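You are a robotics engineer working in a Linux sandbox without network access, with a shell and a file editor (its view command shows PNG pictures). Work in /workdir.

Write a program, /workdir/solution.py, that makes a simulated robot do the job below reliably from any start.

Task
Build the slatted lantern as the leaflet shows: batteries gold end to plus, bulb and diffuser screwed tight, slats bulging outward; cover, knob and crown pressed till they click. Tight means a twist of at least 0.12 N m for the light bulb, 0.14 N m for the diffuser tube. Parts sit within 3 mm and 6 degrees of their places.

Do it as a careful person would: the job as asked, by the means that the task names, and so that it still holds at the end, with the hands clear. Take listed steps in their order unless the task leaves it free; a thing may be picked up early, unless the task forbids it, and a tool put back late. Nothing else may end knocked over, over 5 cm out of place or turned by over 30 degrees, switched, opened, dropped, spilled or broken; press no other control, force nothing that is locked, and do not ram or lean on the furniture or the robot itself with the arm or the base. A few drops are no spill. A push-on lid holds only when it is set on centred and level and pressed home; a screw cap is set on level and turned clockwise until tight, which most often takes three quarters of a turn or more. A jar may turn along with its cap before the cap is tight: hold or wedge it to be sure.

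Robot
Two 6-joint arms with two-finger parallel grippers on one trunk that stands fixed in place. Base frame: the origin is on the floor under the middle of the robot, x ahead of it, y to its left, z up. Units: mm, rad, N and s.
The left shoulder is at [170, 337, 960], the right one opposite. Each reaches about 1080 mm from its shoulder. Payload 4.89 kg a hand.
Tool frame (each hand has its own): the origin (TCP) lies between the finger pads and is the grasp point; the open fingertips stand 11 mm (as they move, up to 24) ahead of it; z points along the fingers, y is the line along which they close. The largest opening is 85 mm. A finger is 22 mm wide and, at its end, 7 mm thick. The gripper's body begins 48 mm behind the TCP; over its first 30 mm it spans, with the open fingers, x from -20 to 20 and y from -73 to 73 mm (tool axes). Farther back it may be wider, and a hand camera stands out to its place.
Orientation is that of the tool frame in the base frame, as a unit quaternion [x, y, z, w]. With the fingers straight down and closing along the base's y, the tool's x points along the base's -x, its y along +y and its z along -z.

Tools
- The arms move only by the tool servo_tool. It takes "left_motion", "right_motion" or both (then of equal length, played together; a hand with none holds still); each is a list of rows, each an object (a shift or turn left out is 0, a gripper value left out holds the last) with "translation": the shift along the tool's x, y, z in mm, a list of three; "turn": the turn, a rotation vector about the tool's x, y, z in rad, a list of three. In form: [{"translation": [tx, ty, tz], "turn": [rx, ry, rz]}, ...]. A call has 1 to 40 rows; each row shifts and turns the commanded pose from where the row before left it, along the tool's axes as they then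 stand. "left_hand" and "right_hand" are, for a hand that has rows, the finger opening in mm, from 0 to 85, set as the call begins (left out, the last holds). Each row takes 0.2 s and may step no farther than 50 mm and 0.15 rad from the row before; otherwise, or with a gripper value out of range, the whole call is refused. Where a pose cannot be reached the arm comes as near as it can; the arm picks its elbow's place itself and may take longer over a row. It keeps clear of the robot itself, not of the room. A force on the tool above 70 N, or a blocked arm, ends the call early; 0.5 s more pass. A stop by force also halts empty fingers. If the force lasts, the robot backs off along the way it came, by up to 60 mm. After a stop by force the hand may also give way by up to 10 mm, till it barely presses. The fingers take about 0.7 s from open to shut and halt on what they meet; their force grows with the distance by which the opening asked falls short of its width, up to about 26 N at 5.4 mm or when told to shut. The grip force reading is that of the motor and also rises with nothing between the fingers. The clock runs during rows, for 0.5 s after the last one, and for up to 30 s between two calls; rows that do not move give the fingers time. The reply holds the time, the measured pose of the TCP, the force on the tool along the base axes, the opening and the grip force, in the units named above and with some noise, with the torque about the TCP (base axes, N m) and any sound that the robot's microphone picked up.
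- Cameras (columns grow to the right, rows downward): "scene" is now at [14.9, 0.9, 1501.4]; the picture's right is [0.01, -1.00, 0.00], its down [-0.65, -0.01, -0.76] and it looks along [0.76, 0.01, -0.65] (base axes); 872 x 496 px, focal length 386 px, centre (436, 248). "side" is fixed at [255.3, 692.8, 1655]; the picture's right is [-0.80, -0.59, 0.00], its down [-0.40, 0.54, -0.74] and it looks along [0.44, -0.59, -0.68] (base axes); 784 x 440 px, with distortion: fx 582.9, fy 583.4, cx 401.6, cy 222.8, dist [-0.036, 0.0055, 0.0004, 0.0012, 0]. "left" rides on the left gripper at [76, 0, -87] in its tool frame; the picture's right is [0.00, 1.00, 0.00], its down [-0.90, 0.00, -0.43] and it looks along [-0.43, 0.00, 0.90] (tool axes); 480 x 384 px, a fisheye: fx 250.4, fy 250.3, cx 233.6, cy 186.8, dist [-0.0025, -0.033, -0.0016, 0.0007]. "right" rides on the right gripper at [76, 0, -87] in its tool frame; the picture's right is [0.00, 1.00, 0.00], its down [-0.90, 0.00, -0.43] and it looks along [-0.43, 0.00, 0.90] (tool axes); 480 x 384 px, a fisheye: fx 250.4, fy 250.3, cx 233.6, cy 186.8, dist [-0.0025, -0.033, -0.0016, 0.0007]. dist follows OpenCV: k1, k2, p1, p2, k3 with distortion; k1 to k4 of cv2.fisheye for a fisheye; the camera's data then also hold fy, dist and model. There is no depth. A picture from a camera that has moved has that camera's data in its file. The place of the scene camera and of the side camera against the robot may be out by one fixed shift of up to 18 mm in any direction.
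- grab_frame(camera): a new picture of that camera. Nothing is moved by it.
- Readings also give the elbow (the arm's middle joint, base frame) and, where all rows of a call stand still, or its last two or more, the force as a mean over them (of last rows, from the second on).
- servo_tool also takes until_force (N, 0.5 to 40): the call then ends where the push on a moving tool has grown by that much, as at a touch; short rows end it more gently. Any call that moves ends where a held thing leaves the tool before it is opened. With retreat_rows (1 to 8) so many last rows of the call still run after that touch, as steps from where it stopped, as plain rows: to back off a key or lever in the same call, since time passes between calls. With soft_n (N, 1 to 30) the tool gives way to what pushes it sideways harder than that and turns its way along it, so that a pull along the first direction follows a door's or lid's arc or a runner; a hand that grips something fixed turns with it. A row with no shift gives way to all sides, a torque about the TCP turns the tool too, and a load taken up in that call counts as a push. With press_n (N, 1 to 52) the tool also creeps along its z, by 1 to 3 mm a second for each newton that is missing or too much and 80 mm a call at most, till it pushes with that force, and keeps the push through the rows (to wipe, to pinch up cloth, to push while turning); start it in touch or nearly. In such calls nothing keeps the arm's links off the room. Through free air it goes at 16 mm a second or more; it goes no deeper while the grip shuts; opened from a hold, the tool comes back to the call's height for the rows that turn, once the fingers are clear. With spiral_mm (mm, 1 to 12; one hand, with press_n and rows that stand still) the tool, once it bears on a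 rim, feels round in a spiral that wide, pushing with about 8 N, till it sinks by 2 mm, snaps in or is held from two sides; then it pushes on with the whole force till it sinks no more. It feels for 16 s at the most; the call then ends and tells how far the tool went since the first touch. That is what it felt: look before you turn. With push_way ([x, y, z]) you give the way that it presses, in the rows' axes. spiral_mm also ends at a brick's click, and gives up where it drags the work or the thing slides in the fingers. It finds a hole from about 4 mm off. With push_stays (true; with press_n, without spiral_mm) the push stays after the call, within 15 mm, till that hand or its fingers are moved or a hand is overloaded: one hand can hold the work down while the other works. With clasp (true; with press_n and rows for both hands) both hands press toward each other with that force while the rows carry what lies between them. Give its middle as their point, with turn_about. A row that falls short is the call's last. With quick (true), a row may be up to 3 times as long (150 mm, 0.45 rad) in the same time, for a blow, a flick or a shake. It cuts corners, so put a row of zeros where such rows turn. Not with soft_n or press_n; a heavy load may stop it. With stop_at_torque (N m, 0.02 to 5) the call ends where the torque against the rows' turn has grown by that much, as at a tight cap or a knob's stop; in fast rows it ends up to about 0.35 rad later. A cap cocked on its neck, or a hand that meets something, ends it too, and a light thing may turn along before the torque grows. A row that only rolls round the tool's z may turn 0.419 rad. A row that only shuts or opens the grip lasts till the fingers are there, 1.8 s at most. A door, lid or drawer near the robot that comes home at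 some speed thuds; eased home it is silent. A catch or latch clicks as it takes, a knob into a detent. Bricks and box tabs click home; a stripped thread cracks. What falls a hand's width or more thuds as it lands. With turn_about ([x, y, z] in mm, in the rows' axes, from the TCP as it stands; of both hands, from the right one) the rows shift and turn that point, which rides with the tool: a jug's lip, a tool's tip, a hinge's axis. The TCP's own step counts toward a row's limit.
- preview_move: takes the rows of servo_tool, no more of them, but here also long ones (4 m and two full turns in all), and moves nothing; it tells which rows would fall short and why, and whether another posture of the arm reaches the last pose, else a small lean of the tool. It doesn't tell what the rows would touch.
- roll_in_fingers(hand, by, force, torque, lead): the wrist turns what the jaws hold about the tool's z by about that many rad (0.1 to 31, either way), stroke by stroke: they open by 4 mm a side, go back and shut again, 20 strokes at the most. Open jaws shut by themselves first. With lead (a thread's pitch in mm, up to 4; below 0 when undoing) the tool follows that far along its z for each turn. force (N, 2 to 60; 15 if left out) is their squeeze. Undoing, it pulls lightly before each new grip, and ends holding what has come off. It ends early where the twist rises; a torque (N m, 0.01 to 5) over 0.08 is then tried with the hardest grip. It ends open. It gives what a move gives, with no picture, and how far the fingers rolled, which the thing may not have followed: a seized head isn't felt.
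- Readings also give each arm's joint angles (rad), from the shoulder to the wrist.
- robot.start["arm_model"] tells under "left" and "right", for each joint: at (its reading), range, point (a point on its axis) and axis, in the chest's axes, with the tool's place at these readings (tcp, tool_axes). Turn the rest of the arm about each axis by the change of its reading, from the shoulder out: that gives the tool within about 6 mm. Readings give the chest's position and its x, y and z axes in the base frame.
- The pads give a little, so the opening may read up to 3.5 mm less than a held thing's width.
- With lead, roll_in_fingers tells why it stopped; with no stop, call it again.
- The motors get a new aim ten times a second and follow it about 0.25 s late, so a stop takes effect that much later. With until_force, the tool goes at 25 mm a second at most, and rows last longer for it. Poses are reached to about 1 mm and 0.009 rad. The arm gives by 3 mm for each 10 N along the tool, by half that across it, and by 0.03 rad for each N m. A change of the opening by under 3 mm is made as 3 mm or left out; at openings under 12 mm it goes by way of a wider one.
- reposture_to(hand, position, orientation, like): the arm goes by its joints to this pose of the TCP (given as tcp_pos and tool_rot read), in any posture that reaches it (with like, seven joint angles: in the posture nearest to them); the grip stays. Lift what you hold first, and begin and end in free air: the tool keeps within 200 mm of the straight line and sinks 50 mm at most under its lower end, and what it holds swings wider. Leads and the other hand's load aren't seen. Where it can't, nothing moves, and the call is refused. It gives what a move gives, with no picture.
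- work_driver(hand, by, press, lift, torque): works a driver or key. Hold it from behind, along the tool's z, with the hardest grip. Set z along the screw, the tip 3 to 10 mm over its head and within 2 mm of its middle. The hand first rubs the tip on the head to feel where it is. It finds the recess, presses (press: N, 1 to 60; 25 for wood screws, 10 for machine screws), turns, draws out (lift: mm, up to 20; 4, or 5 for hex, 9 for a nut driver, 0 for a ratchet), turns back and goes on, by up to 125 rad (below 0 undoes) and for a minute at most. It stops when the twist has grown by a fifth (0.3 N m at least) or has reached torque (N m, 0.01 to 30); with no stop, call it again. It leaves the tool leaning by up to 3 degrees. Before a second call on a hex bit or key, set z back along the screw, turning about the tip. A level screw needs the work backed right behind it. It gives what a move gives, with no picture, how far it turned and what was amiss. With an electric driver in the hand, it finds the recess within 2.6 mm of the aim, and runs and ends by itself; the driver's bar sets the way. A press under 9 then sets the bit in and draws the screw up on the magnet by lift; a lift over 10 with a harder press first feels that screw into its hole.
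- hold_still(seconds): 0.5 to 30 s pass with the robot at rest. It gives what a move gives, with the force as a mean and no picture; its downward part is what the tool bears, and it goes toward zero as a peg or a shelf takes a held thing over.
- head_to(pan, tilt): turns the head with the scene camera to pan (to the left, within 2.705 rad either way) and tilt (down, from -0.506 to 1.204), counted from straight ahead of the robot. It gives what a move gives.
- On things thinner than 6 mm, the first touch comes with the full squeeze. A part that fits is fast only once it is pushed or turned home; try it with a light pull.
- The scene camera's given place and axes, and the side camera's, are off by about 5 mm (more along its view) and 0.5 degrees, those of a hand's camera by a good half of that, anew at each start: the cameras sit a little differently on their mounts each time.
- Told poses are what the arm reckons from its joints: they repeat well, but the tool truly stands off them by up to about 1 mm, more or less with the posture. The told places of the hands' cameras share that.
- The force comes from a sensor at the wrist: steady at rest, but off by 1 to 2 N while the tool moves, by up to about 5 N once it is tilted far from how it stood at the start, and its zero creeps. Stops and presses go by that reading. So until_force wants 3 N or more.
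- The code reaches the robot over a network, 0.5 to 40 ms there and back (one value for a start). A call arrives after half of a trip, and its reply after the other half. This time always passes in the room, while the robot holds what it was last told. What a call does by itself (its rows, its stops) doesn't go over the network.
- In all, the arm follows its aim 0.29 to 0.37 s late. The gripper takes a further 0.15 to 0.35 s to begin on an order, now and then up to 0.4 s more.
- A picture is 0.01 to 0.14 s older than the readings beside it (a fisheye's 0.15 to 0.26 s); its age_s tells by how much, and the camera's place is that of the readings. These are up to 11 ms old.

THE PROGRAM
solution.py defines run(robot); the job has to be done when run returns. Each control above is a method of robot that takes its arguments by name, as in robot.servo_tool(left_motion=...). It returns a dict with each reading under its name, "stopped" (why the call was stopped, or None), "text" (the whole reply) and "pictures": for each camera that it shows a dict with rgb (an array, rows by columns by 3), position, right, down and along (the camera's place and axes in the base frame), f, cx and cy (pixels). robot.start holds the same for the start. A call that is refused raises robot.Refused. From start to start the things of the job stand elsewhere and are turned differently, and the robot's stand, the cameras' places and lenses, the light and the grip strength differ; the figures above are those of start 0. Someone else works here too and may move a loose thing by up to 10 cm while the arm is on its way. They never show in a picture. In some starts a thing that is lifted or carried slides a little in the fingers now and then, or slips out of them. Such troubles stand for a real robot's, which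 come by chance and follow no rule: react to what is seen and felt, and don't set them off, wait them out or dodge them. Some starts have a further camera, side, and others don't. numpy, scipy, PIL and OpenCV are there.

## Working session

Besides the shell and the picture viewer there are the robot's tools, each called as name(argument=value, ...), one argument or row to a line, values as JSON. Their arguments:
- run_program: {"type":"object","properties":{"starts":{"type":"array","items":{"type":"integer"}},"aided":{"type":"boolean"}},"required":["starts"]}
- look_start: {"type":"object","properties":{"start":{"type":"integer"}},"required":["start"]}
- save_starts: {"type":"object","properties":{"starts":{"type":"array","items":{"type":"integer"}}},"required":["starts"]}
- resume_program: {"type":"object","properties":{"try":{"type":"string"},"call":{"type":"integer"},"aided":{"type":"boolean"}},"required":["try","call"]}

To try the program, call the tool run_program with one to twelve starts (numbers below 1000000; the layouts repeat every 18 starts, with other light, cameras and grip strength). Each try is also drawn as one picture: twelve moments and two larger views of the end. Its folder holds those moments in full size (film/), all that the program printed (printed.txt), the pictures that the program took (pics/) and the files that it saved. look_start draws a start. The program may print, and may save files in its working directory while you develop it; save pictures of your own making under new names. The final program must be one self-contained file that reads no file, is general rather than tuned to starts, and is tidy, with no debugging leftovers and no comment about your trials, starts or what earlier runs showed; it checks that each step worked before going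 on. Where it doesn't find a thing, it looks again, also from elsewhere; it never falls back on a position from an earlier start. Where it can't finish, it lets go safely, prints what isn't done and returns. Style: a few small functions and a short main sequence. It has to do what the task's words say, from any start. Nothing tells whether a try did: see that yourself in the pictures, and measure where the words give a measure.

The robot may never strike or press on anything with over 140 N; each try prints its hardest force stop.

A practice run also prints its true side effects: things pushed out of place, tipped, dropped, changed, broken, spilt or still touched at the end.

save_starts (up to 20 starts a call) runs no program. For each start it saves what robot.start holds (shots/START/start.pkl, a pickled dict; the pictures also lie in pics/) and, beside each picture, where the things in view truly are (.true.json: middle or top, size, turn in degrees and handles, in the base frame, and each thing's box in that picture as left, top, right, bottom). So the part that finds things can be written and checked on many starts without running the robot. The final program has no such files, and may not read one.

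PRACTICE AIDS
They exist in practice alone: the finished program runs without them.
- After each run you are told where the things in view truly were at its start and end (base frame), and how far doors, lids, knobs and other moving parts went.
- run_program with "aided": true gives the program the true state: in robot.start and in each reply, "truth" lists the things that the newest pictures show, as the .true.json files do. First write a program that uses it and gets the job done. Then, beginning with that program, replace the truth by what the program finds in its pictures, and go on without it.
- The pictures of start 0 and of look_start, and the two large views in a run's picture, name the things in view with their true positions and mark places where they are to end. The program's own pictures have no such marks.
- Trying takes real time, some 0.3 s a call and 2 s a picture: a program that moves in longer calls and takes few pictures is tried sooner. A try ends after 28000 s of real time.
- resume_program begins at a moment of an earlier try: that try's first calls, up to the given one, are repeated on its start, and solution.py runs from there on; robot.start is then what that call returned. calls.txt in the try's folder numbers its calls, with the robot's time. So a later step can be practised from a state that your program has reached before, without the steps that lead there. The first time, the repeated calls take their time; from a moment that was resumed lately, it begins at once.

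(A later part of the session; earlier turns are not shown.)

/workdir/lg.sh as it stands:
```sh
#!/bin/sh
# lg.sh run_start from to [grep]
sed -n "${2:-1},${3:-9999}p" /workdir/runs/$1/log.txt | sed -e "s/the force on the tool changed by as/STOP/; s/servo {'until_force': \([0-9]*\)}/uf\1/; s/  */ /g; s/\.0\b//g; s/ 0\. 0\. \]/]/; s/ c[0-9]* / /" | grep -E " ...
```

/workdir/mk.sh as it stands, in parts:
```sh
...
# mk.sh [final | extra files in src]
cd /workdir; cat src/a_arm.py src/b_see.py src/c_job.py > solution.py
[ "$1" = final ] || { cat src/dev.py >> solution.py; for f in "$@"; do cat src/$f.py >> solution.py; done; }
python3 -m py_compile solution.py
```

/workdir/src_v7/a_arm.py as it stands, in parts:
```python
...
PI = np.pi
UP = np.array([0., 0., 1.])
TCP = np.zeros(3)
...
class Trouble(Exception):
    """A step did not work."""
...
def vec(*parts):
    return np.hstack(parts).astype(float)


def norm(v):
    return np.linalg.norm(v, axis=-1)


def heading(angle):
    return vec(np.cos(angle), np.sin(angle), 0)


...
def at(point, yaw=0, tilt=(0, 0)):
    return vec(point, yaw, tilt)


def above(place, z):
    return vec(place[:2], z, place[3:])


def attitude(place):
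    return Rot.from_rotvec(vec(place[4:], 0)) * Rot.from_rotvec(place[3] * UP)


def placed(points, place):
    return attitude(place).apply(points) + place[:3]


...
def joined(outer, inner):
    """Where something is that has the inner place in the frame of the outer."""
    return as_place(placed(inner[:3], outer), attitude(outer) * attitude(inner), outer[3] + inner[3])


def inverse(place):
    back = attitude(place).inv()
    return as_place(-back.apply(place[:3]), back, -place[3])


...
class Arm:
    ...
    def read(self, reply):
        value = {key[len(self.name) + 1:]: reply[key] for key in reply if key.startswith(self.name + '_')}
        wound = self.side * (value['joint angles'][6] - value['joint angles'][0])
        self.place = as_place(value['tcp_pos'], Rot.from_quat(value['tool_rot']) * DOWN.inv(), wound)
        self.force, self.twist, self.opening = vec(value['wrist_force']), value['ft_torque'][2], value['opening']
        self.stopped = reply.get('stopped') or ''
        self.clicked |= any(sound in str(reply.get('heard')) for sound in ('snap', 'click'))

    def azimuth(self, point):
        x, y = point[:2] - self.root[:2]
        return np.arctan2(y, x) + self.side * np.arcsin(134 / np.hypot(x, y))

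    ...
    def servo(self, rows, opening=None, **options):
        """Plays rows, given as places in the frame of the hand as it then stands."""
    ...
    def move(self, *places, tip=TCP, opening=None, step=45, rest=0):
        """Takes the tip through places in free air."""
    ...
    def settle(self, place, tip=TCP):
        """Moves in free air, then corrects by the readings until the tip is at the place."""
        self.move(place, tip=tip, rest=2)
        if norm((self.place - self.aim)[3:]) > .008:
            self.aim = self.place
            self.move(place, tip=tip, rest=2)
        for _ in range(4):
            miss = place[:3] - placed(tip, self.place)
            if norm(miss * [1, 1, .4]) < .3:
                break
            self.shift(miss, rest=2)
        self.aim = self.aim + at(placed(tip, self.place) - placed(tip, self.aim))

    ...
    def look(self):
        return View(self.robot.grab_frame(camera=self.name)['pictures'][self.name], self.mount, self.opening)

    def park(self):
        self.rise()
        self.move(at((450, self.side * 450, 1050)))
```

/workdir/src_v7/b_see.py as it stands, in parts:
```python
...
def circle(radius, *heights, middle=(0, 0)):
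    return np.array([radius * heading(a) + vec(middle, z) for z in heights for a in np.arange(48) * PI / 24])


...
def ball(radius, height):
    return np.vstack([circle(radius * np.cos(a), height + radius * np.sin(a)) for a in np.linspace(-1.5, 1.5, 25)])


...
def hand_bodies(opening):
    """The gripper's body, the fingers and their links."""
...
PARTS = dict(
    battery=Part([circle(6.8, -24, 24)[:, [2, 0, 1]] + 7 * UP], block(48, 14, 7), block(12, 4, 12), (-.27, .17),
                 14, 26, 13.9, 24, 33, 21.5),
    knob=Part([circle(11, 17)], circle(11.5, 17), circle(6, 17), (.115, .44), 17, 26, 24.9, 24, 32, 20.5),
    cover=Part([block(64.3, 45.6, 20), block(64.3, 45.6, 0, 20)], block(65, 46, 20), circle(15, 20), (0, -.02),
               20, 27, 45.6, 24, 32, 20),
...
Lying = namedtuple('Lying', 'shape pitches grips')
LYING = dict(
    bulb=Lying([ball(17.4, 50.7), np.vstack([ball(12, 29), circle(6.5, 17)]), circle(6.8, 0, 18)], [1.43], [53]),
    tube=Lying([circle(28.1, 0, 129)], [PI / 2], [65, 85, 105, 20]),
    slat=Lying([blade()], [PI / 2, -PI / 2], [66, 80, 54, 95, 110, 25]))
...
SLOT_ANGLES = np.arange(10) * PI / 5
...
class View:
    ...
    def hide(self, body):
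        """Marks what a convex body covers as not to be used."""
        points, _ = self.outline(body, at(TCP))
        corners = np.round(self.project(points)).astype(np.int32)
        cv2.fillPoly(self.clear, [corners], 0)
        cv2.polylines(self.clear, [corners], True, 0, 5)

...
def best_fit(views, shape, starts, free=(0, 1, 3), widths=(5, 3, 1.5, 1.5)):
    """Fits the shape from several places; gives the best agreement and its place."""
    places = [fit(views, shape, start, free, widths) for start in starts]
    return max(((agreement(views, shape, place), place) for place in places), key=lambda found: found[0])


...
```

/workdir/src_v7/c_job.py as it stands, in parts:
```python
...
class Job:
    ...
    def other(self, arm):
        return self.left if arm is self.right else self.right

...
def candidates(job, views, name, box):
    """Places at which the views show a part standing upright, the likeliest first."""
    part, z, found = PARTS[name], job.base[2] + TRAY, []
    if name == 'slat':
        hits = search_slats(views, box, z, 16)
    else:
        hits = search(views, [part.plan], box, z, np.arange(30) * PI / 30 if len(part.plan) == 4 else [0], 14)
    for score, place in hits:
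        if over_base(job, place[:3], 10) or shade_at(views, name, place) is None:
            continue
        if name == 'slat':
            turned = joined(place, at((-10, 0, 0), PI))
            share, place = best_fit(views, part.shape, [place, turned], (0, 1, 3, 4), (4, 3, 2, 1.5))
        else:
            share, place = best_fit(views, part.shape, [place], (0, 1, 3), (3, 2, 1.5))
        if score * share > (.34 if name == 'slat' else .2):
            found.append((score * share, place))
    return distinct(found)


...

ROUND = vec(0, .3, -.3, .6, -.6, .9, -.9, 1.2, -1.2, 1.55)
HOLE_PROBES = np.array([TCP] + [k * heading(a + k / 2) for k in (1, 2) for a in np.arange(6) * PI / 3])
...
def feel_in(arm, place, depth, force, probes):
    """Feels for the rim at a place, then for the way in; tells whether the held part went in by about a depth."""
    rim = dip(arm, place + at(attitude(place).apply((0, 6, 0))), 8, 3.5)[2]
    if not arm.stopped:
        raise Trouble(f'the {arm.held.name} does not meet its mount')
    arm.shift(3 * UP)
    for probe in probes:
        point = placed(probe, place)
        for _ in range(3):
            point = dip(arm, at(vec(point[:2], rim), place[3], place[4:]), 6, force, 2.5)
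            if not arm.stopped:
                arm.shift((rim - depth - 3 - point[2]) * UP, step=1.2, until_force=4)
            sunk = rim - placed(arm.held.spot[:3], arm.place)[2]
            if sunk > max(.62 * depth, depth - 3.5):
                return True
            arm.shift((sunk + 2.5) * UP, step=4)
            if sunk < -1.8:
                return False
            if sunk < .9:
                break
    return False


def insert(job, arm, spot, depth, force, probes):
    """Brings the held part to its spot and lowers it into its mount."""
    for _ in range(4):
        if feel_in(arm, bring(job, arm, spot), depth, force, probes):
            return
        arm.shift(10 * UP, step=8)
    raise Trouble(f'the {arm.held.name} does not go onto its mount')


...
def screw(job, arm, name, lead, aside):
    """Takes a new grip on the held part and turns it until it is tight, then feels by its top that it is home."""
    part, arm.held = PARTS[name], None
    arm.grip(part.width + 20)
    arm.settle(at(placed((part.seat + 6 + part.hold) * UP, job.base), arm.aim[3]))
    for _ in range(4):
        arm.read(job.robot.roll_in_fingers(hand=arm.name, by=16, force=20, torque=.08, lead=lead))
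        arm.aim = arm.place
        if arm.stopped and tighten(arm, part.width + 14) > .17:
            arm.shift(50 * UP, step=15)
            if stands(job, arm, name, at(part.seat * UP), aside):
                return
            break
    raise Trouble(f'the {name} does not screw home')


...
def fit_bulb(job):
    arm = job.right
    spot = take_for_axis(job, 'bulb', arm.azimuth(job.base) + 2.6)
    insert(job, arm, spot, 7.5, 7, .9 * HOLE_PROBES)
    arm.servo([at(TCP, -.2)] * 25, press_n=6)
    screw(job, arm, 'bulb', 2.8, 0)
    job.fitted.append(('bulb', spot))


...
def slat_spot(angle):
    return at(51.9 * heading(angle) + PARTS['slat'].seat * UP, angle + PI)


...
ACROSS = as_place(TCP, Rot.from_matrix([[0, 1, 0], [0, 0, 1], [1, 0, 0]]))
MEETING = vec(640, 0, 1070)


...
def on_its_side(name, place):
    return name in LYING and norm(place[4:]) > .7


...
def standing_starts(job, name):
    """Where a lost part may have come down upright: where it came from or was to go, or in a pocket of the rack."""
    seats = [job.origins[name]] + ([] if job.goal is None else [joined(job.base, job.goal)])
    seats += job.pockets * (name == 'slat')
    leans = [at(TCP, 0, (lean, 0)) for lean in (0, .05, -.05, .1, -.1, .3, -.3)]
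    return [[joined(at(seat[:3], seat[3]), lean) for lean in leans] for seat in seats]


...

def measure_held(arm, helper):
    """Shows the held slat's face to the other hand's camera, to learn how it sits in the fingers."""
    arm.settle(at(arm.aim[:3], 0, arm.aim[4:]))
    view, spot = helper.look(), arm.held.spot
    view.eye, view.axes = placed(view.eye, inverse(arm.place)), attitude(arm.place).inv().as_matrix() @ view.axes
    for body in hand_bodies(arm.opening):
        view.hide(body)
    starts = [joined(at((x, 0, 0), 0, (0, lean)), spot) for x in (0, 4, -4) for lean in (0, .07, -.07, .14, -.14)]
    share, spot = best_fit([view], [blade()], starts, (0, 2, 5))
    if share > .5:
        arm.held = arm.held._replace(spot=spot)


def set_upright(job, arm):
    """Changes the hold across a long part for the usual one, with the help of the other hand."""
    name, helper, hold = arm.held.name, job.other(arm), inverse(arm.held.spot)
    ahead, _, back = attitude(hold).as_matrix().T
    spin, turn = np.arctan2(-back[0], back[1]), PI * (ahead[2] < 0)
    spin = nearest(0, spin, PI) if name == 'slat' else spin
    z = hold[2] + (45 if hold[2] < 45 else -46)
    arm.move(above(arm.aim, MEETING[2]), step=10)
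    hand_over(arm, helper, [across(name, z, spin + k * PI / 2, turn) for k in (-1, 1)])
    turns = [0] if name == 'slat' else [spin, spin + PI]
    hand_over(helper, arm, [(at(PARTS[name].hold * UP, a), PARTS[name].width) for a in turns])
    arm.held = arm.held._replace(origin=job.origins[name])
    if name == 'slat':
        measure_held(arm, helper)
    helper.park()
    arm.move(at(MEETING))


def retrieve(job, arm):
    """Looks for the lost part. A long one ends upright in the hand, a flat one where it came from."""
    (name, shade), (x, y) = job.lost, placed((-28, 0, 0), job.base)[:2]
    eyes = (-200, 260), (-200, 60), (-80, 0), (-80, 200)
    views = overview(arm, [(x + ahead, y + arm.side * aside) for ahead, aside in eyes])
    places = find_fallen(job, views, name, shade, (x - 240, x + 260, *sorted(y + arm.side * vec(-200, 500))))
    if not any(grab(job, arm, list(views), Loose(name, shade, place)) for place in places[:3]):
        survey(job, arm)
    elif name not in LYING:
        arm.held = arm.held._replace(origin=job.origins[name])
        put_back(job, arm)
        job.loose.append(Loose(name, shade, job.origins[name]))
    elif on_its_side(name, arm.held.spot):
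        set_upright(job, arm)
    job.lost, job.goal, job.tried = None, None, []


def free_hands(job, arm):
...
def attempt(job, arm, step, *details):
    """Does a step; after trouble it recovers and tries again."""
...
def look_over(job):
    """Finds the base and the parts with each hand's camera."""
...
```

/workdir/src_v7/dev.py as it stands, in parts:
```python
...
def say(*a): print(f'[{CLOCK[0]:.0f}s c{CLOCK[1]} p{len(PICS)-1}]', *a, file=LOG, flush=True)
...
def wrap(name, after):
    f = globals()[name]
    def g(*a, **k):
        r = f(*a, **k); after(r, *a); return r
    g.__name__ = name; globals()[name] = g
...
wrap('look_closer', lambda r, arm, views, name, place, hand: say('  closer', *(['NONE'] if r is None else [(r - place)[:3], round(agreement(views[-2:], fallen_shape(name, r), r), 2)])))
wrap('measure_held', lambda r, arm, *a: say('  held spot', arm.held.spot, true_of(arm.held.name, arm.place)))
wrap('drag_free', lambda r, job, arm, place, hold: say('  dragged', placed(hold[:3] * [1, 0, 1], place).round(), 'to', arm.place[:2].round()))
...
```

```bash
cd /workdir; python3 - <<'EOF'
def sub(path, old, new):
    s = open(path).read(); assert s.count(old) == 1, (old, s.count(old)); open(path, 'w').write(s.replace(old, new))
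A, B, C = 'src/a_arm.py', 'src/b_see.py', 'src/c_job.py'
sub(B, "bulb=Lying([ball(17.4, 50.7), np.vstack([ball(12, 29), circle(6.5, 17)]), circle(6.8, 0, 18)], [1.43], [53]),",
       "bulb=Lying([ball(17.4, 50.7), np.vstack([ball(11.3, 29), circle(7.5, 17)]), circle(6.3, 5.5, 18)], [1.43], [53]),")
s = open(C).read()
i, j = s.index('def measure_held('), s.index('def set_upright(')
s = s[:i] + s[j:]
new = '''def held_views(job, arm):
    """Pictures of the held part from four sides, in the hand's frame. A slat needs the other hand's camera."""
    eye, views = job.other(arm) if arm.held.name == 'slat' else arm, []
    arm.move(above(arm.aim, MEETING[2]), at(MEETING), step=15)
    if eye is not arm:
        eye.move(at(MEETING + (0, eye.side * 165, 60), 0, (-eye.side, 0)), opening=20)
    for turn in (-2.3, 2.3, .8, -.8):
        arm.move(at(MEETING, arm.azimuth(MEETING) + turn), rest=3)
        view = eye.look()
        view.eye, view.axes = placed(view.eye, inverse(arm.place)), attitude(arm.place).inv().as_matrix() @ view.axes
        for body in hand_bodies(arm.opening):
            view.hide(body)
        views.append(view)
    job.other(arm).park()
    return views


def measure_held(job, arm):
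    """Learns how far a long part has slid and tilted in the fingers. Only the bulb can tilt both ways."""
    name, _, _, spot = arm.held
    hold, leans = PARTS[name].hold * UP, np.arange(-3, 4) * .08
    sideways, free = (leans, (0, 1, 2, 4, 5)) if name == 'bulb' else ([0], (0, 2, 5))
    starts = [at((placed(hold, spot)[0], 0, z), spot[3], (a, b))
              for z in range(4, -20, -4) for a in sideways for b in leans]
    share, place = best_fit(held_views(job, arm), [body - hold for body in LYING[name].shape], starts, free)
    if share > .45:
        arm.held = arm.held._replace(spot=joined(place, at(-hold)))


'''
s = s.replace('def insert(', new + 'def insert(')
open(C, 'w').write(s)
sub(C, "MEETING = vec(640, 0, 1070)\n", "")
sub(C, "ROUND = vec(", "MEETING = vec(640, 0, 1070)\nROUND = vec(")
sub(C, '''    if not arm.stopped:
        raise Trouble(f'the {arm.held.name} does not meet its mount')
''', '''    if not arm.stopped:
        return False
''')
sub(C, '''    for _ in range(4):
        if feel_in(arm''', '''    for failures in range(4):
        if failures > 1 and arm.held.name in LYING:
            measure_held(job, arm)
        if feel_in(arm''')
sub(C, '''    if name == 'slat':
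        measure_held(arm, helper)
    helper.park()
    arm.move(at(MEETING))
''', '''    helper.park()
''')
sub(C, '''    elif on_its_side(name, arm.held.spot):
        set_upright(job, arm)
''', '''    else:
        if on_its_side(name, arm.held.spot):
            set_upright(job, arm)
        measure_held(job, arm)
''')
sub(C, '''    leans = [at(TCP, 0, (lean, 0)) for lean in (0, .05, -.05, .1, -.1, .3, -.3)]
    return [[joined(at(seat[:3], seat[3]), lean) for lean in leans] for seat in seats]''',
'''    leans = [0] if name == 'bulb' else (0, .05, -.05, .1, -.1, .3, -.3)
    return [[joined(at(seat[:3], seat[3]), at(TCP, 0, (lean, 0))) for lean in leans] for seat in seats]''')
sub(C, '''    arm.servo([at(TCP, -.2)] * 25, press_n=6)
''', '''    if norm(arm.aim[4:]) < .03:
        arm.servo([at(TCP, -.2)] * 25, press_n=6)
''')
sub(C, '''        arm.aim = arm.place
        if arm.stopped and tighten''', '''        arm.aim = arm.place
        if arm.opening < 3:
            break
        if arm.stopped and tighten''')
sub('src/dev.py', "wrap('measure_held', lambda r, arm, *a:", "wrap('measure_held', lambda r, job, arm:")
EOF
cat > src/expD.py <<'EOF'


rng = np.random.default_rng(int(time.time() * 1000) % 10**9)
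_grasp, _pick, LEAN, ONCE = grasp, pick, [np.zeros(2)], set()
def grasp(arm, name, place, turn):
    return joined(_grasp(arm, name, place, turn), at(TCP, 0, LEAN[0]))
def pick(job, arm, thing, turns):
    name = thing.name
    if name in LYING and name not in ONCE:
        a = rng.uniform(0, 2 * PI)
        LEAN[0] = dict(bulb=rng.uniform(.08, .17) * heading(a)[:2], tube=vec(0, rng.choice([-1, 1]) * .07), slat=vec(0, rng.choice([-1, 1]) * .09))[name]
        ONCE.add(name)
    try: _pick(job, arm, thing, turns)
    finally: lean, LEAN[0] = LEAN[0], np.zeros(2)
    if lean.any():
        true = joined(inverse(arm.place), arm.held.origin); say('true spot', name, true)
        arm.held = arm.held._replace(spot=at(-PARTS[name].hold * UP, true[3]))
HOLE_PROBES, SLOT_PROBES = HOLE_PROBES[:7], SLOT_PROBES[:7]
def build(job):
    right, left = job.right, job.left
    look_over(job)
    attempt(job, right, draw_near, [(right, at(228 * UP))] + [(left, slat_spot(a) + at(169 * UP)) for a in SLOT_ANGLES])
    for step in fit_ring, fit_bulb, fit_tube: attempt(job, right, step)
    right.park()
    attempt(job, left, fit_slat, 'pale', rng.choice(SLOT_ANGLES))
    left.park()
EOF
./mk.sh expD; awk 'length>120' src/[abc]_*.py; grep -n "measure_held\|MEETING" t19.py; timeout 550 python3 t19.py 0 5 25 2>&1 | tail -12
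```

```text
   close right [20.  0. 26.] 14 hand [760.1   32.51 787.63   1.77  -0.04  -0.01]
  -> None [ 800. -300.  965.    0.    0.    0.] 191 0 6
5 slat
   close left [-9. 10. 25.] 28 hand [885.44 194.52 770.5    1.81   0.08   0.18]
   close right [10.  0. 70.] 5 hand [ 640.      0.   1070.      0.01    0.79    0.  ]
   close left [  0.   0. 129.] 5 hand [ 640.      0.   1070.     -1.57   -0.79    0.  ]
  -> [  -0.    0. -129.    0.    0.    0.] [ 640.    -0.  1070.    -1.2    0.     0. ] 287 88 17
25 bulb
   close right [-0. 10. 53.] 35 hand [ 854.43 -108.57  769.19    0.62    0.09   -0.12]
   close left [10. -0.  7.] 12 hand [ 640.      0.   1070.      0.     -0.79    0.  ]
   close right [ 0.  0. 48.] 34 hand [ 640.     -0.   1070.      1.57    0.79   -0.  ]
  -> [  0.   0. -48.  -0.   0.  -0.] [ 640.     0.  1070.    -0.4   -0.    -0. ] 266 72 35
```

run_program(
  starts=[3,4,7,8,9,13],
  aided=true,
)

```text
start 3: the program ran to its end; ended at 1476 s after 732 calls; force stops 0; side effects: none; picture: runs/028_start3/film.png
truly, at the start (base frame, mm): lantern base middle [891.0, 52.0, 773.0], turned -93.0 degrees; pale slat middle [923.0, 373.0, 816.0], turned 178.0 degrees; dark slat middle [918.0, 244.0, 816.0], turned 178.0 degrees; pale slat middle [922.0, 332.0, 816.0], turned 178.0 degrees; dark slat middle [916.0, 200.0, 816.0], turned 178.0 degrees; pale slat middle [920.0, 288.0, 816.0], turned 178.0 degrees; dark slat middle [824.0, 378.0, 816.0], turned 178.0 degrees; pale slat middle [820.0, 290.0, 816.0], turned 178.0 degrees; dark slat middle [822.0, 336.0, 816.0], turned 178.0 degrees; pale slat middle [816.0, 204.0, 816.0], turned 178.0 degrees; dark slat middle [818.0, 246.0, 816.0], turned 178.0 degrees; reflector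 ring middle [843.0, -130.0, 750.0], turned -90.0 degrees; lantern battery middle [829.0, -314.0, 751.0], turned -90.0 degrees; lantern battery middle [779.0, -314.0, 751.0], turned -90.0 degrees; battery cover middle [830.0, -205.0, 754.0], turned 87.0 degrees; dimmer knob middle [780.0, -130.0, 752.0], turned -90.0 degrees
truly, at the end (base frame, mm): lantern base middle [768.0, 50.0, 772.0], turned -88.0 degrees; pale slat middle [924.0, 375.0, 815.0], turned 178.0 degrees; dark slat middle [918.0, 243.0, 815.0], turned 178.0 degrees; pale slat middle [922.0, 331.0, 815.0], turned 178.0 degrees; dark slat middle [916.0, 199.0, 815.0], turned 178.0 degrees; pale slat middle [920.0, 287.0, 815.0], turned 178.0 degrees; dark slat middle [824.0, 379.0, 815.0], turned 178.0 degrees; pale slat middle [820.0, 291.0, 815.0], turned 178.0 degrees; dark slat middle [822.0, 335.0, 815.0], turned 178.0 degrees; pale slat middle [846.0, 15.0, 832.0], turned -34.0 degrees; dark slat middle [818.0, 247.0, 815.0], turned 178.0 degrees; reflector ring middle [795.0, 52.0, 793.0], turned -91.0 degrees; lantern battery middle [829.0, -314.0, 751.0], turned -90.0 degrees; lantern battery middle [779.0, -314.0, 751.0], turned -90.0 degrees; battery cover middle [830.0, -205.0, 754.0], turned 87.0 degrees; dimmer knob middle [780.0, -130.0, 752.0], turned -90.0 degrees
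fit_tube: the tube does not screw home
fit_tube: the tube is not to be seen

start 4: the program ran to its end; ended at 1386 s after 705 calls; force stops 0; side effects: none; picture: runs/028_start4/film.png
truly, at the start (base frame, mm): lantern base middle [844.0, 10.0, 773.0], turned -86.0 degrees; pale slat middle [879.0, 327.0, 816.0], turned 180.0 degrees; dark slat middle [879.0, 197.0, 816.0], turned -180.0 degrees; pale slat middle [879.0, 285.0, 816.0], turned -180.0 degrees; dark slat middle [879.0, 153.0, 816.0], turned -180.0 degrees; pale slat middle [879.0, 241.0, 816.0], turned -180.0 degrees; dark slat middle [779.0, 327.0, 816.0], turned 180.0 degrees; pale slat middle [779.0, 239.0, 816.0], turned 180.0 degrees; dark slat middle [779.0, 285.0, 816.0], turned -180.0 degrees; pale slat middle [779.0, 153.0, 816.0], turned -180.0 degrees; dark slat middle [779.0, 195.0, 816.0], turned 180.0 degrees; reflector ring middle [795.0, -188.0, 750.0], turned -90.0 degrees; lantern battery middle [782.0, -372.0, 751.0], turned -90.0 degrees; lantern battery middle [732.0, -372.0, 751.0], turned -90.0 degrees; battery cover middle [772.0, -278.0, 754.0], turned 146.0 degrees; dimmer knob middle [732.0, -188.0, 752.0], turned -90.0 degrees
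truly, at the end (base frame, mm): lantern base middle [760.0, 14.0, 773.0], turned -97.0 degrees; pale slat middle [879.0, 328.0, 815.0], turned -180.0 degrees; dark slat middle [879.0, 196.0, 815.0], turned -180.0 degrees; pale slat middle [879.0, 284.0, 815.0], turned -180.0 degrees; dark slat middle [879.0, 152.0, 815.0], turned -180.0 degrees; pale slat middle [879.0, 240.0, 815.0], turned -180.0 degrees; dark slat middle [779.0, 328.0, 815.0], turned -180.0 degrees; pale slat middle [779.0, 240.0, 815.0], turned -180.0 degrees; dark slat middle [779.0, 284.0, 815.0], turned -180.0 degrees; pale slat middle [777.0, 72.0, 831.0], turned 101.0 degrees; dark slat middle [779.0, 196.0, 815.0], turned -180.0 degrees; lantern battery middle [782.0, -372.0, 751.0], turned -90.0 degrees; lantern battery middle [732.0, -372.0, 751.0], turned -90.0 degrees; battery cover middle [772.0, -278.0, 754.0], turned 146.0 degrees; dimmer knob middle [732.0, -188.0, 752.0], turned -90.0 degrees; light bulb middle [788.0, 10.0, 823.0], turned 129.0 degrees

start 7: the program ran to its end; ended at 1410 s after 722 calls; force stops 0; side effects: none; picture: runs/028_start7/film.png
truly, at the start (base frame, mm): lantern base middle [782.0, 62.0, 773.0], turned -89.0 degrees; pale slat middle [855.0, 380.0, 816.0], turned -180.0 degrees; dark slat middle [856.0, 250.0, 816.0], turned -180.0 degrees; pale slat middle [855.0, 338.0, 816.0], turned -180.0 degrees; dark slat middle [856.0, 206.0, 816.0], turned -180.0 degrees; pale slat middle [856.0, 294.0, 816.0], turned -180.0 degrees; dark slat middle [755.0, 379.0, 816.0], turned -180.0 degrees; pale slat middle [756.0, 291.0, 816.0], turned -180.0 degrees; dark slat middle [755.0, 338.0, 816.0], turned -180.0 degrees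; pale slat middle [756.0, 206.0, 816.0], turned -180.0 degrees; dark slat middle [756.0, 247.0, 816.0], turned -180.0 degrees; reflector ring middle [793.0, -130.0, 750.0], turned -90.0 degrees; lantern battery middle [779.0, -314.0, 751.0], turned -90.0 degrees; lantern battery middle [729.0, -314.0, 751.0], turned -90.0 degrees; battery cover middle [775.0, -201.0, 754.0], turned -7.0 degrees; dimmer knob middle [730.0, -130.0, 752.0], turned -90.0 degrees
truly, at the end (base frame, mm): lantern base middle [764.0, 62.0, 773.0], turned -92.0 degrees; pale slat middle [855.0, 381.0, 815.0], turned -180.0 degrees; dark slat middle [856.0, 249.0, 815.0], turned -180.0 degrees; pale slat middle [855.0, 337.0, 815.0], turned -180.0 degrees; dark slat middle [856.0, 205.0, 815.0], turned -180.0 degrees; pale slat middle [856.0, 293.0, 815.0], turned -180.0 degrees; dark slat middle [755.0, 381.0, 815.0], turned -180.0 degrees; pale slat middle [756.0, 293.0, 815.0], turned -180.0 degrees; dark slat middle [755.0, 337.0, 815.0], turned -180.0 degrees; pale slat middle [813.0, 120.0, 831.0], turned 70.0 degrees; dark slat middle [756.0, 249.0, 815.0], turned -180.0 degrees; reflector ring middle [793.0, 62.0, 794.0], turned -92.0 degrees; lantern battery middle [779.0, -314.0, 751.0], turned -90.0 degrees; lantern battery middle [729.0, -314.0, 751.0], turned -90.0 degrees; battery cover middle [775.0, -201.0, 754.0], turned -7.0 degrees; dimmer knob middle [730.0, -130.0, 752.0], turned -90.0 degrees

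start 8: the program ran to its end; ended at 1373 s after 731 calls; force stops 0; side effects: none; picture: runs/028_start8/film.png
truly, at the start (base frame, mm): lantern base middle [800.0, 1.0, 773.0], turned -86.0 degrees; pale slat middle [864.0, 322.0, 816.0], turned 174.0 degrees; dark slat middle [851.0, 194.0, 816.0], turned 174.0 degrees; pale slat middle [859.0, 281.0, 816.0], turned 174.0 degrees; dark slat middle [847.0, 150.0, 816.0], turned 174.0 degrees; pale slat middle [855.0, 238.0, 816.0], turned 174.0 degrees; dark slat middle [764.0, 332.0, 816.0], turned 174.0 degrees; pale slat middle [755.0, 245.0, 816.0], turned 174.0 degrees; dark slat middle [760.0, 291.0, 816.0], turned 174.0 degrees; pale slat middle [747.0, 160.0, 816.0], turned 174.0 degrees; dark slat middle [751.0, 201.0, 816.0], turned 174.0 degrees; reflector ring middle [800.0, -182.0, 750.0], turned -89.0 degrees; lantern battery middle [789.0, -366.0, 751.0], turned -89.0 degrees; lantern battery middle [739.0, -367.0, 751.0], turned -89.0 degrees; battery cover middle [765.0, -259.0, 754.0], turned -14.0 degrees; dimmer knob middle [737.0, -183.0, 752.0], turned -89.0 degrees
truly, at the end (base frame, mm): lantern base middle [754.0, 1.0, 773.0], turned -88.0 degrees; pale slat middle [864.0, 324.0, 815.0], turned 174.0 degrees; dark slat middle [851.0, 192.0, 815.0], turned 174.0 degrees; pale slat middle [859.0, 280.0, 815.0], turned 174.0 degrees; dark slat middle [846.0, 149.0, 815.0], turned 174.0 degrees; pale slat middle [855.0, 236.0, 815.0], turned 174.0 degrees; dark slat middle [764.0, 334.0, 815.0], turned 174.0 degrees; pale slat middle [756.0, 246.0, 815.0], turned 174.0 degrees; dark slat middle [760.0, 290.0, 815.0], turned 174.0 degrees; pale slat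 middle [799.0, 63.0, 832.0], turned 74.0 degrees; dark slat middle [751.0, 202.0, 815.0], turned 174.0 degrees; reflector ring middle [783.0, 3.0, 794.0], turned -88.0 degrees; lantern battery middle [789.0, -366.0, 751.0], turned -89.0 degrees; lantern battery middle [739.0, -367.0, 751.0], turned -89.0 degrees; battery cover middle [765.0, -259.0, 754.0], turned -14.0 degrees; dimmer knob middle [737.0, -183.0, 752.0], turned -89.0 degrees

start 9: the program ran to its end; ended at 1266 s after 741 calls; force stops 0; side effects: none; picture: runs/028_start9/film.png
truly, at the start (base frame, mm): lantern base middle [818.0, -2.0, 773.0], turned -91.0 degrees; pale slat middle [874.0, 356.0, 816.0], turned -179.0 degrees; dark slat middle [877.0, 226.0, 816.0], turned -179.0 degrees; pale slat middle [875.0, 314.0, 816.0], turned -179.0 degrees; dark slat middle [878.0, 182.0, 816.0], turned -179.0 degrees; pale slat middle [876.0, 270.0, 816.0], turned -179.0 degrees; dark slat middle [774.0, 353.0, 816.0], turned -179.0 degrees; pale slat middle [776.0, 265.0, 816.0], turned -179.0 degrees; dark slat middle [775.0, 312.0, 816.0], turned -179.0 degrees; pale slat middle [778.0, 180.0, 816.0], turned -179.0 degrees; dark slat middle [777.0, 221.0, 816.0], turned -179.0 degrees; reflector ring middle [793.0, -180.0, 750.0], turned -90.0 degrees; lantern battery middle [779.0, -364.0, 751.0], turned -90.0 degrees; lantern battery middle [729.0, -364.0, 751.0], turned -90.0 degrees; battery cover middle [749.0, -265.0, 754.0], turned -54.0 degrees; dimmer knob middle [730.0, -180.0, 752.0], turned -90.0 degrees
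truly, at the end (base frame, mm): lantern base middle [757.0, -4.0, 773.0], turned -85.0 degrees; pale slat middle [874.0, 356.0, 816.0], turned -179.0 degrees; dark slat middle [877.0, 226.0, 816.0], turned -179.0 degrees; pale slat middle [875.0, 314.0, 816.0], turned -179.0 degrees; dark slat middle [878.0, 182.0, 816.0], turned -179.0 degrees; pale slat middle [876.0, 270.0, 816.0], turned -179.0 degrees; dark slat middle [774.0, 353.0, 816.0], turned -179.0 degrees; pale slat middle [776.0, 265.0, 816.0], turned -179.0 degrees; dark slat middle [775.0, 312.0, 816.0], turned -179.0 degrees; pale slat middle [778.0, 180.0, 816.0], turned -179.0 degrees; dark slat middle [777.0, 221.0, 816.0], turned -179.0 degrees; reflector ring middle [785.0, -2.0, 794.0], turned -90.0 degrees; lantern battery middle [779.0, -364.0, 751.0], turned -90.0 degrees; lantern battery middle [729.0, -364.0, 751.0], turned -90.0 degrees; battery cover middle [749.0, -265.0, 754.0], turned -54.0 degrees; dimmer knob middle [730.0, -180.0, 752.0], turned -90.0 degrees
fit_bulb: the bulb does not go onto its mount
fit_bulb: the bulb is not to be seen
fit_bulb: the bulb is not to be seen
fit_bulb: the bulb is not to be seen
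fit_bulb: the bulb is not to be seen
fit_bulb: the bulb is not to be seen
fit_bulb: the bulb is not to be seen
fit_bulb: the bulb is not to be seen
fit_bulb: the bulb is not to be seen
fit_bulb: the bulb is not to be seen
Not done: fit_bulb did not work. Missing: ['battery', 'knob', 'cover', 'bulb', 'tube', 'crown', 'slat']

start 13: the program ran to its end; ended at 1316 s after 684 calls; force stops 0; side effects: none; picture: runs/028_start13/film.png
truly, at the start (base frame, mm): lantern base middle [898.0, -36.0, 773.0], turned -91.0 degrees; pale slat middle [896.0, 300.0, 816.0], turned -173.0 degrees; dark slat middle [911.0, 172.0, 816.0], turned -173.0 degrees; pale slat middle [901.0, 259.0, 816.0], turned -173.0 degrees; dark slat middle [917.0, 128.0, 816.0], turned -173.0 degrees; pale slat middle [906.0, 216.0, 816.0], turned -173.0 degrees; dark slat middle [796.0, 288.0, 816.0], turned -173.0 degrees; pale slat middle [807.0, 201.0, 816.0], turned -173.0 degrees; dark slat middle [801.0, 247.0, 816.0], turned -173.0 degrees; pale slat middle [817.0, 116.0, 816.0], turned -173.0 degrees; dark slat middle [812.0, 157.0, 816.0], turned -173.0 degrees; reflector ring middle [845.0, -224.0, 750.0], turned -90.0 degrees; lantern battery middle [830.0, -408.0, 751.0], turned -90.0 degrees; lantern battery middle [780.0, -408.0, 751.0], turned -90.0 degrees; battery cover middle [787.0, -311.0, 754.0], turned -90.0 degrees; dimmer knob middle [782.0, -223.0, 752.0], turned -90.0 degrees
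truly, at the end (base frame, mm): lantern base middle [735.0, -36.0, 772.0], turned -92.0 degrees; pale slat middle [896.0, 302.0, 815.0], turned -173.0 degrees; dark slat middle [911.0, 171.0, 815.0], turned -173.0 degrees; pale slat middle [901.0, 258.0, 815.0], turned -173.0 degrees; dark slat middle [917.0, 127.0, 815.0], turned -173.0 degrees; pale slat middle [906.0, 215.0, 815.0], turned -173.0 degrees; dark slat middle [796.0, 290.0, 815.0], turned -173.0 degrees; pale slat middle [807.0, 203.0, 815.0], turned -173.0 degrees; dark slat middle [802.0, 246.0, 815.0], turned -173.0 degrees; pale slat middle [740.0, -96.0, 830.0], turned -110.0 degrees; dark slat middle [812.0, 159.0, 815.0], turned -173.0 degrees; reflector ring middle [763.0, -37.0, 793.0], turned -94.0 degrees; lantern battery middle [830.0, -408.0, 751.0], turned -90.0 degrees; lantern battery middle [780.0, -408.0, 751.0], turned -90.0 degrees; battery cover middle [787.0, -311.0, 754.0], turned -90.0 degrees; dimmer knob middle [782.0, -223.0, 752.0], turned -90.0 degrees
```

```bash
cd /workdir; for s in 3 9; do echo == $s; ./lg.sh 028_start$s 1 9999 'true spot|held spot| in |touch|roll|press|twist|!!|DONE|guess|RETR|close' | sed -e "s/{'hand.*'lead': [0-9.]*}//" | cut -c1-135 | head -64; done
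```

```text
== 3
[89s p21] DONE draw_near
[136s p25] touch [ 0.6 -0.1 -0.7] S
[153s p25] in -18.7
[168s p25] pressed 4 off -1.1
[168s p25] DONE fit_ring
[188s p27] true spot bulb [ -2.61 -3.46 -48.05 0.29 -0.07 0.05]
[225s p29] touch [-0.6 -0.6 0.3] S
[300s p29] NOT in 2.3
[330s p31] touch [-0. -0.1 0.3] S
[404s p31] NOT in 2.8
[434s p35] held spot [ -3.48 -4.26 -47.88 0.29 -0.09 0.07] 
[483s p37] touch [ 1.1 0. -0.7] S
[496s p37] in -7.5
[566s p37] roll_  [796. 50.6 834.5] F [ 0.1 -0.3 0.5] Tz -0.02 w 49.9 16.005
[594s p37] roll_  [795.5 50.3 834.2] F [ 0. -0.6 0.4] Tz -0.03 w 49.3 the twist at the wrist rose to 
[600s p37] servo {'press_n': 12, 'stop_at_torque': 0.2} [795.7 50.5 834.4] F [-0.4 -0.2 1.3] Tz -0.13 w 33.9 the torque grew by the amo
[602s p37] twist 0.1
[615s p37] roll_  [795.7 50.5 834.6] F [-0.5 -0.3 0.6] Tz -0.02 w 50.6 the twist at the wrist rose to
[619s p37] servo {'press_n': 12, 'stop_at_torque': 0.2} [795.7 50.4 835.1] F [-0.5 -0.2 1.9] Tz -0.26 w 34.6 the torque grew by the amo
[621s p37] twist 0.26
[635s p37] pressed 4 off -0.6
[635s p37] DONE fit_bulb
[658s p39] true spot tube [ -30.52 -0.33 -105.62 -0. -0. 0.28]
[685s p41] touch [-1.2 -0.6 35.1] S
[696s p41] in 15.6
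[705s p41] roll_  [796.1 50.4 890. ] F [-0.1 -0.5 0.3] Tz 0 w 0 the jaws are shut, and hold nothing 0
[705s p41] !! fit_tube: the tube does not screw home
[748s p55] !! fit_tube: the tube is not to be seen
[766s p61] guess 0.96 1 [715. -44. 783.] tilt 74 
[766s p61] guess 0.55 1 [733. 208. 767.] tilt 96 
[766s p61] guess 0.54 1 [ 767. -159. 757.] tilt 94 
[799s p63] closer [-0.21 0.25 0.67] 0.85
[811s p63] close right hold [ 0. 10. 65.] off [ 0.32 -0.07 0.67 -0. -0. 0. ] w 56.2 55 hand [714.6 -46. 793.5 1.5 0.3 -0. ]
[839s p63] close left hold [10. 0. 19.] off [-0.05 0.41 0.66 -0.] w 56.2 54.7 hand [ 640.6 -0.3 1070.4 0. -0.8 0. ]
[869s p63] close right hold [ 0. 0. 110.] off [-0.08 -0.37 1.16 0. -0. 0. ] w 56.2 55 hand [ 640.5 -0.3 1069.4 1.6 0.8 0. ]
[900s p67] held spot [ -0.5 0. -109.87 0. 0. 0.01] 
[900s p67] RETRIEVED True
[928s p69] touch [ 0.3 0. -0.8] S
[943s p69] in -18.6
[1013s p69] roll_  [794.4 50.8 887.9] F [-0.4 -0.9 0. ] Tz -0.03 w 69.1 the twist at the wrist rose to 
[1019s p69] servo {'press_n': 12, 'stop_at_torque': 0.2} [794.2 50.7 888.1] F [-0.7 -0.5 1.3] Tz -0.26 w 56 the torque grew by the amou
[1020s p69] twist 0.24
[1030s p69] pressed 4 off -0.7
[1030s p69] DONE fit_tube
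[1058s p71] true spot slat [ -11.49 -0.28 -128.37 -0.01 0. 0.09]
[1087s p73] touch [-0.1 -0.4 0.7] S
[1188s p73] NOT in 3
[1218s p75] touch [ 0.7 -0.2 1.1] S
[1360s p75] NOT in 3
[1393s p79] held spot [ -10.75 0. -127.65 -0.01 0. 0.08] true [634, 14, 1012] y109 t5
[1441s p81] touch [-2.4 0.9 1.8] S
[1456s p81] in -14.3
[1471s p81] pressed 4 off 0
[1471s p81] DONE fit_slat pale 5.654866776461628
== 9
[83s p21] DONE draw_near
[128s p25] touch [-0.3 0.4 -0.2] S
[137s p25] in -18.2
[147s p25] pressed 4 off -0.8
[147s p25] DONE fit_ring
[171s p27] true spot bulb [ -4.7 -1.52 -48.08 -0.6 -0.04 0.1 ]
[198s p29] touch [-0.2 0.1 1.2] S
[264s p29] NOT in 3.7
[290s p31] touch [-0.2 -0.7 1.1] S
[345s p31] NOT in 3.5
[374s p35] held spot [ -0. -0. -48. -0.6] 
[423s p37] touch [0.5 0. 1.2] S
[497s p37] NOT in 3.6
[526s p41] held spot [ -0. -0. -48. -0.6] 
[568s p43] touch [0.1 0.1 1. ] S
[642s p43] NOT in 3.3
[643s p43] !! fit_bulb: the bulb does not go onto its mount
[681s p49] guess 0.73 1 [ 880. -160. 767.] tilt 106 
[681s p49] guess 0.6 1 [ 909. -149. 756.] tilt 69 
[681s p49] guess 0.54 1 [ 906. -166. 758.] tilt 77 
[702s p52] RETRIEVED False
[728s p61] !! fit_bulb: the bulb is not to be seen
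[746s p67] guess 0.71 1 [ 880. -160. 768.] tilt 107 
[746s p67] guess 0.57 1 [ 909. -148. 757.] tilt 72 
[746s p67] guess 0.55 1 [797. 0. 764.] tilt 97 
[765s p70] RETRIEVED False
[791s p79] !! fit_bulb: the bulb is not to be seen
[809s p85] guess 0.72 1 [ 879. -160. 767.] tilt 107 
[809s p85] guess 0.57 1 [ 911. -152. 760.] tilt 83 
[809s p85] guess 0.56 1 [ 906. -165. 758.] tilt 77 
[828s p88] RETRIEVED False
[854s p97] !! fit_bulb: the bulb is not to be seen
[872s p103] guess 0.74 1 [ 879. -159. 769.] tilt 110 
[872s p103] guess 0.62 1 [ 887. -164. 751.] tilt 47 
[872s p103] guess 0.81 1 [ 888. -147. 749.] tilt 33 
[891s p106] RETRIEVED False
[917s p115] !! fit_bulb: the bulb is not to be seen
[935s p121] guess 0.68 1 [ 880. -160. 767.] tilt 106 
[935s p121] guess 0.57 1 [ 911. -153. 760.] tilt 82 
[935s p121] guess 0.49 1 [779. 4. 789.] tilt 99 
[954s p123] closer NONE
[963s p126] RETRIEVED False
[989s p135] !! fit_bulb: the bulb is not to be seen
[1007s p141] guess 0.67 1 [ 879. -160. 768.] tilt 107 
[1007s p141] guess 0.55 1 [ 910. -153. 761.] tilt 81 
[1007s p141] guess 0.52 1 [ 902. -168. 758.] tilt 71 
[1025s p144] RETRIEVED False
[1052s p153] !! fit_bulb: the bulb is not to be seen
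[1070s p159] guess 0.66 1 [ 880. -160. 768.] tilt 107 
[1070s p159] guess 0.57 1 [ 909. -148. 757.] tilt 70 
[1070s p159] guess 0.56 1 [885. 198. 754.] tilt 80 
[1088s p162] RETRIEVED False
[1114s p171] !! fit_bulb: the bulb is not to be seen
[1132s p177] guess 0.73 1 [ 879. -160. 768.] tilt 107 
[1132s p177] guess 0.59 1 [ 910. -150. 759.] tilt 76 
[1132s p177] guess 0.57 1 [ 905. -166. 758.] tilt 73 
[1151s p180] RETRIEVED False
[1177s p189] !! fit_bulb: the bulb is not to be seen
[1195s p195] guess 0.7 1 [ 880. -160. 768.] tilt 107 
[1195s p195] guess 0.58 1 [ 911. -153. 760.] tilt 82 
[1195s p195] guess 0.51 1 [903. 169. 768.] tilt 89 
[1222s p197] closer NONE
[1232s p200] RETRIEVED False
[1260s p209] !! fit_bulb: the bulb is not to be seen
```

```bash
cd /workdir; for s in 4 7 8 13; do echo == $s; ./lg.sh 028_start$s 1 9999 'true spot|held spot| in |roll|pressed|twist|!!|guess|RETR|close' | sed -e "s/{'hand.*'lead': [0-9.]*}//" | cut -c1-110 | tail -n +3; done
```

```text
== 4
[182s p27] true spot bulb [ -5.33 0.42 -48.39 0.9 0.01 0.11]
[280s p29] NOT in 3.2
[379s p31] NOT in 2.8
[408s p35] held spot [ -6.19 -0.05 -47.87 0.9 0. 0.12] 
[467s p37] in -6.5
[534s p37] roll_  [787.9 10.8 834.5] F [ 0.1 -0.1 0.2] Tz -0.01 w 48.5 16.005
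[564s p37] roll_  [788.2 10.5 834. ] F [ 0. 0.9 -0.1] Tz -0.01 w 48.8 the twist at the wrist rose to 
[572s p37] twist 0.2
[582s p37] pressed 4 off -0.3
[601s p39] true spot tube [ -11.35 0.35 -109.19 0. 0. 0.1 ]
[706s p41] NOT in 3.1
[797s p43] NOT in 3.3
[823s p47] held spot [ -4.73 0. -109.72 0. 0. 0.03] 
[871s p49] in -17.8
[941s p49] roll_  [788.6 10.8 887.1] F [0.7 0. 1.1] Tz -0.01 w 69.5 the twist at the wrist rose to the 
[950s p49] twist 0.13
[963s p49] roll_  [788.5 10.9 887.6] F [0.6 0.4 0.9] Tz -0.01 w 70 the twist at the wrist rose to the t
[970s p49] twist 0.25
[982s p49] pressed 4 off -0.1
[1005s p51] true spot slat [ -11.38 -0.72 -128.37 0. -0. 0.09]
[1135s p53] NOT in 2.4
[1294s p55] NOT in 3.2
[1325s p59] held spot [ -10.55 0. -126.55 0. 0. 0.07] true [636, 15, 1013] y109 t5
[1367s p61] in -13.5
[1382s p61] pressed 4 off -0
== 7
[180s p27] true spot bulb [ 1.76 4.86 -48.06 0.3 0.1 -0.03]
[314s p29] NOT in 3.6
[420s p31] NOT in 2.9
[450s p35] held spot [ 2.58 8.69 -47.62 0.3 0.17 -0.03] 
[508s p37] in -6.9
[571s p37] roll_  [791.4 61.2 833.4] F [-0.5 -0.6 0. ] Tz 0.01 w 48.8 16.005
[600s p37] roll_  [792.4 61.5 832.9] F [-0.6 -0.1 0.5] Tz 0 w 48.8 the twist at the wrist rose to the
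[608s p37] twist 0.12
[621s p37] roll_  [792.2 61.4 833.4] F [ 0.2 -0.3 -0.1] Tz -0.01 w 49.5 the twist at the wrist rose t
[628s p37] twist 0.24
[643s p37] pressed 4 off -0.2
[662s p39] true spot tube [ -18.01 -0.09 -109.15 0. -0. 0.16]
[763s p41] NOT in 2.7
[859s p43] NOT in 2.8
[886s p47] held spot [ -4.63 0. -111.02 0. 0. 0.04] 
[931s p49] in -18.7
[1000s p49] roll_  [792. 61. 885.7] F [-0.7 -0.4 0.7] Tz 0.01 w 69.3 the twist at the wrist rose to the
[1008s p49] twist 0.21
[1020s p49] pressed 4 off -0.1
[1041s p51] true spot slat [ -10.48 -0.37 -128.1 -0. 0. 0.08]
[1156s p53] NOT in 1.1
[1310s p55] NOT in 2.1
[1343s p59] held spot [ -11.1 0. -126.25 -0. 0. 0.08] true [635, 15, 1014] y110 t5
[1392s p61] in -14.6
[1405s p61] pressed 4 off -1.4
== 8
[177s p27] true spot bulb [ -0.62 7.88 -47.71 -0.3 0.16 0.01]
[300s p29] NOT in 3.5
[394s p31] NOT in 3.5
[423s p35] held spot [ -0.49 11.21 -46.86 -0.3 0.22 0.01] 
[479s p37] in -6.7
[543s p37] roll_  [782.8 1.9 835. ] F [ 0.2 -0.7 -0.7] Tz 0.01 w 48.8 16.005
[570s p37] roll_  [781.9 1.9 834.9] F [-0.1 -1.3 -0.9] Tz 0.01 w 48.8 the twist at the wrist rose to 
[578s p37] twist 0.06
[591s p37] roll_  [781.8 1.8 835.2] F [ 0.6 -0.9 -0.8] Tz 0.01 w 49.2 the twist at the wrist rose to 
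[597s p37] twist 0.21
[611s p37] pressed 4 off -0.3
[632s p39] true spot tube [ -7.53 1.12 -110.1 -0. 0.01 0.06]
[731s p41] NOT in 3.5
[816s p43] NOT in 4.4
[842s p47] held spot [ -5.25 0. -110.68 -0. 0. 0.05] 
[888s p49] in -18.1
[958s p49] roll_  [782.7 2.3 886.2] F [ 1.2 -0.7 -1.1] Tz 0.03 w 69.6 the twist at the wrist rose to th
[965s p49] twist 0.01
[978s p49] roll_  [782.4 2.3 886.4] F [ 0.5 -0.5 -0.2] Tz 0.02 w 69.3 the twist at the wrist rose to th
[984s p49] twist 0.21
[993s p49] pressed 4 off -0
[1018s p51] true spot slat [ -11.96 -0.13 -127.76 -0. -0. 0.09]
[1160s p53] NOT in 2.4
[1282s p55] NOT in 1.9
[1313s p59] held spot [ -11.94 0. -125.97 -0. 0. 0.08] true [634, 15, 1013] y109 t5
[1354s p61] in -14
[1368s p61] pressed 4 off -0.9
== 13
[180s p27] true spot bulb [ -6.96 -2.52 -47.42 0.59 -0.05 0.15]
[279s p29] NOT in 2.4
[370s p31] NOT in 2.5
[399s p35] held spot [ -7.38 -3.04 -47.45 0.59 -0.06 0.16] 
[463s p37] in -7.5
[526s p37] roll_  [762.7 -36.8 834.3] F [ 0.4 0. -0.4] Tz 0.05 w 50 16.005
[553s p37] roll_  [762.8 -36.9 833.8] F [ 0.2 0. -0.2] Tz 0.02 w 49.6 the twist at the wrist rose to 
[561s p37] twist 0.04
[573s p37] roll_  [762.8 -36.7 833.9] F [ 0.3 -0.1 -0.1] Tz 0.03 w 50.3 the twist at the wrist rose t
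[579s p37] twist 0.21
[588s p37] pressed 4 off -0.9
[606s p39] true spot tube [ -19.91 0.54 -108.69 -0.01 0.01 0.18]
[706s p41] NOT in 2.7
[800s p43] NOT in 2.6
[826s p47] held spot [ -6.5 0. -110.77 -0.01 0. 0.05] 
[868s p49] in -19.4
[934s p49] roll_  [762.3 -37.8 887.8] F [-0.3 0.2 0.4] Tz 0 w 69.9 the twist at the wrist rose to the t
[942s p49] twist 0.21
[956s p49] pressed 4 off -0.6
[981s p51] true spot slat [ 11.24 -0.67 -128.26 0. -0. -0.09]
[1114s p53] NOT in 2.8
[1221s p55] NOT in 2.7
[1252s p59] held spot [ 12.25 0. -127.9 0. 0. -0.09] true [639, 5, 1011] y109 t5
[1297s p61] in -15.5
[1312s p61] pressed 4 off -1.5
```

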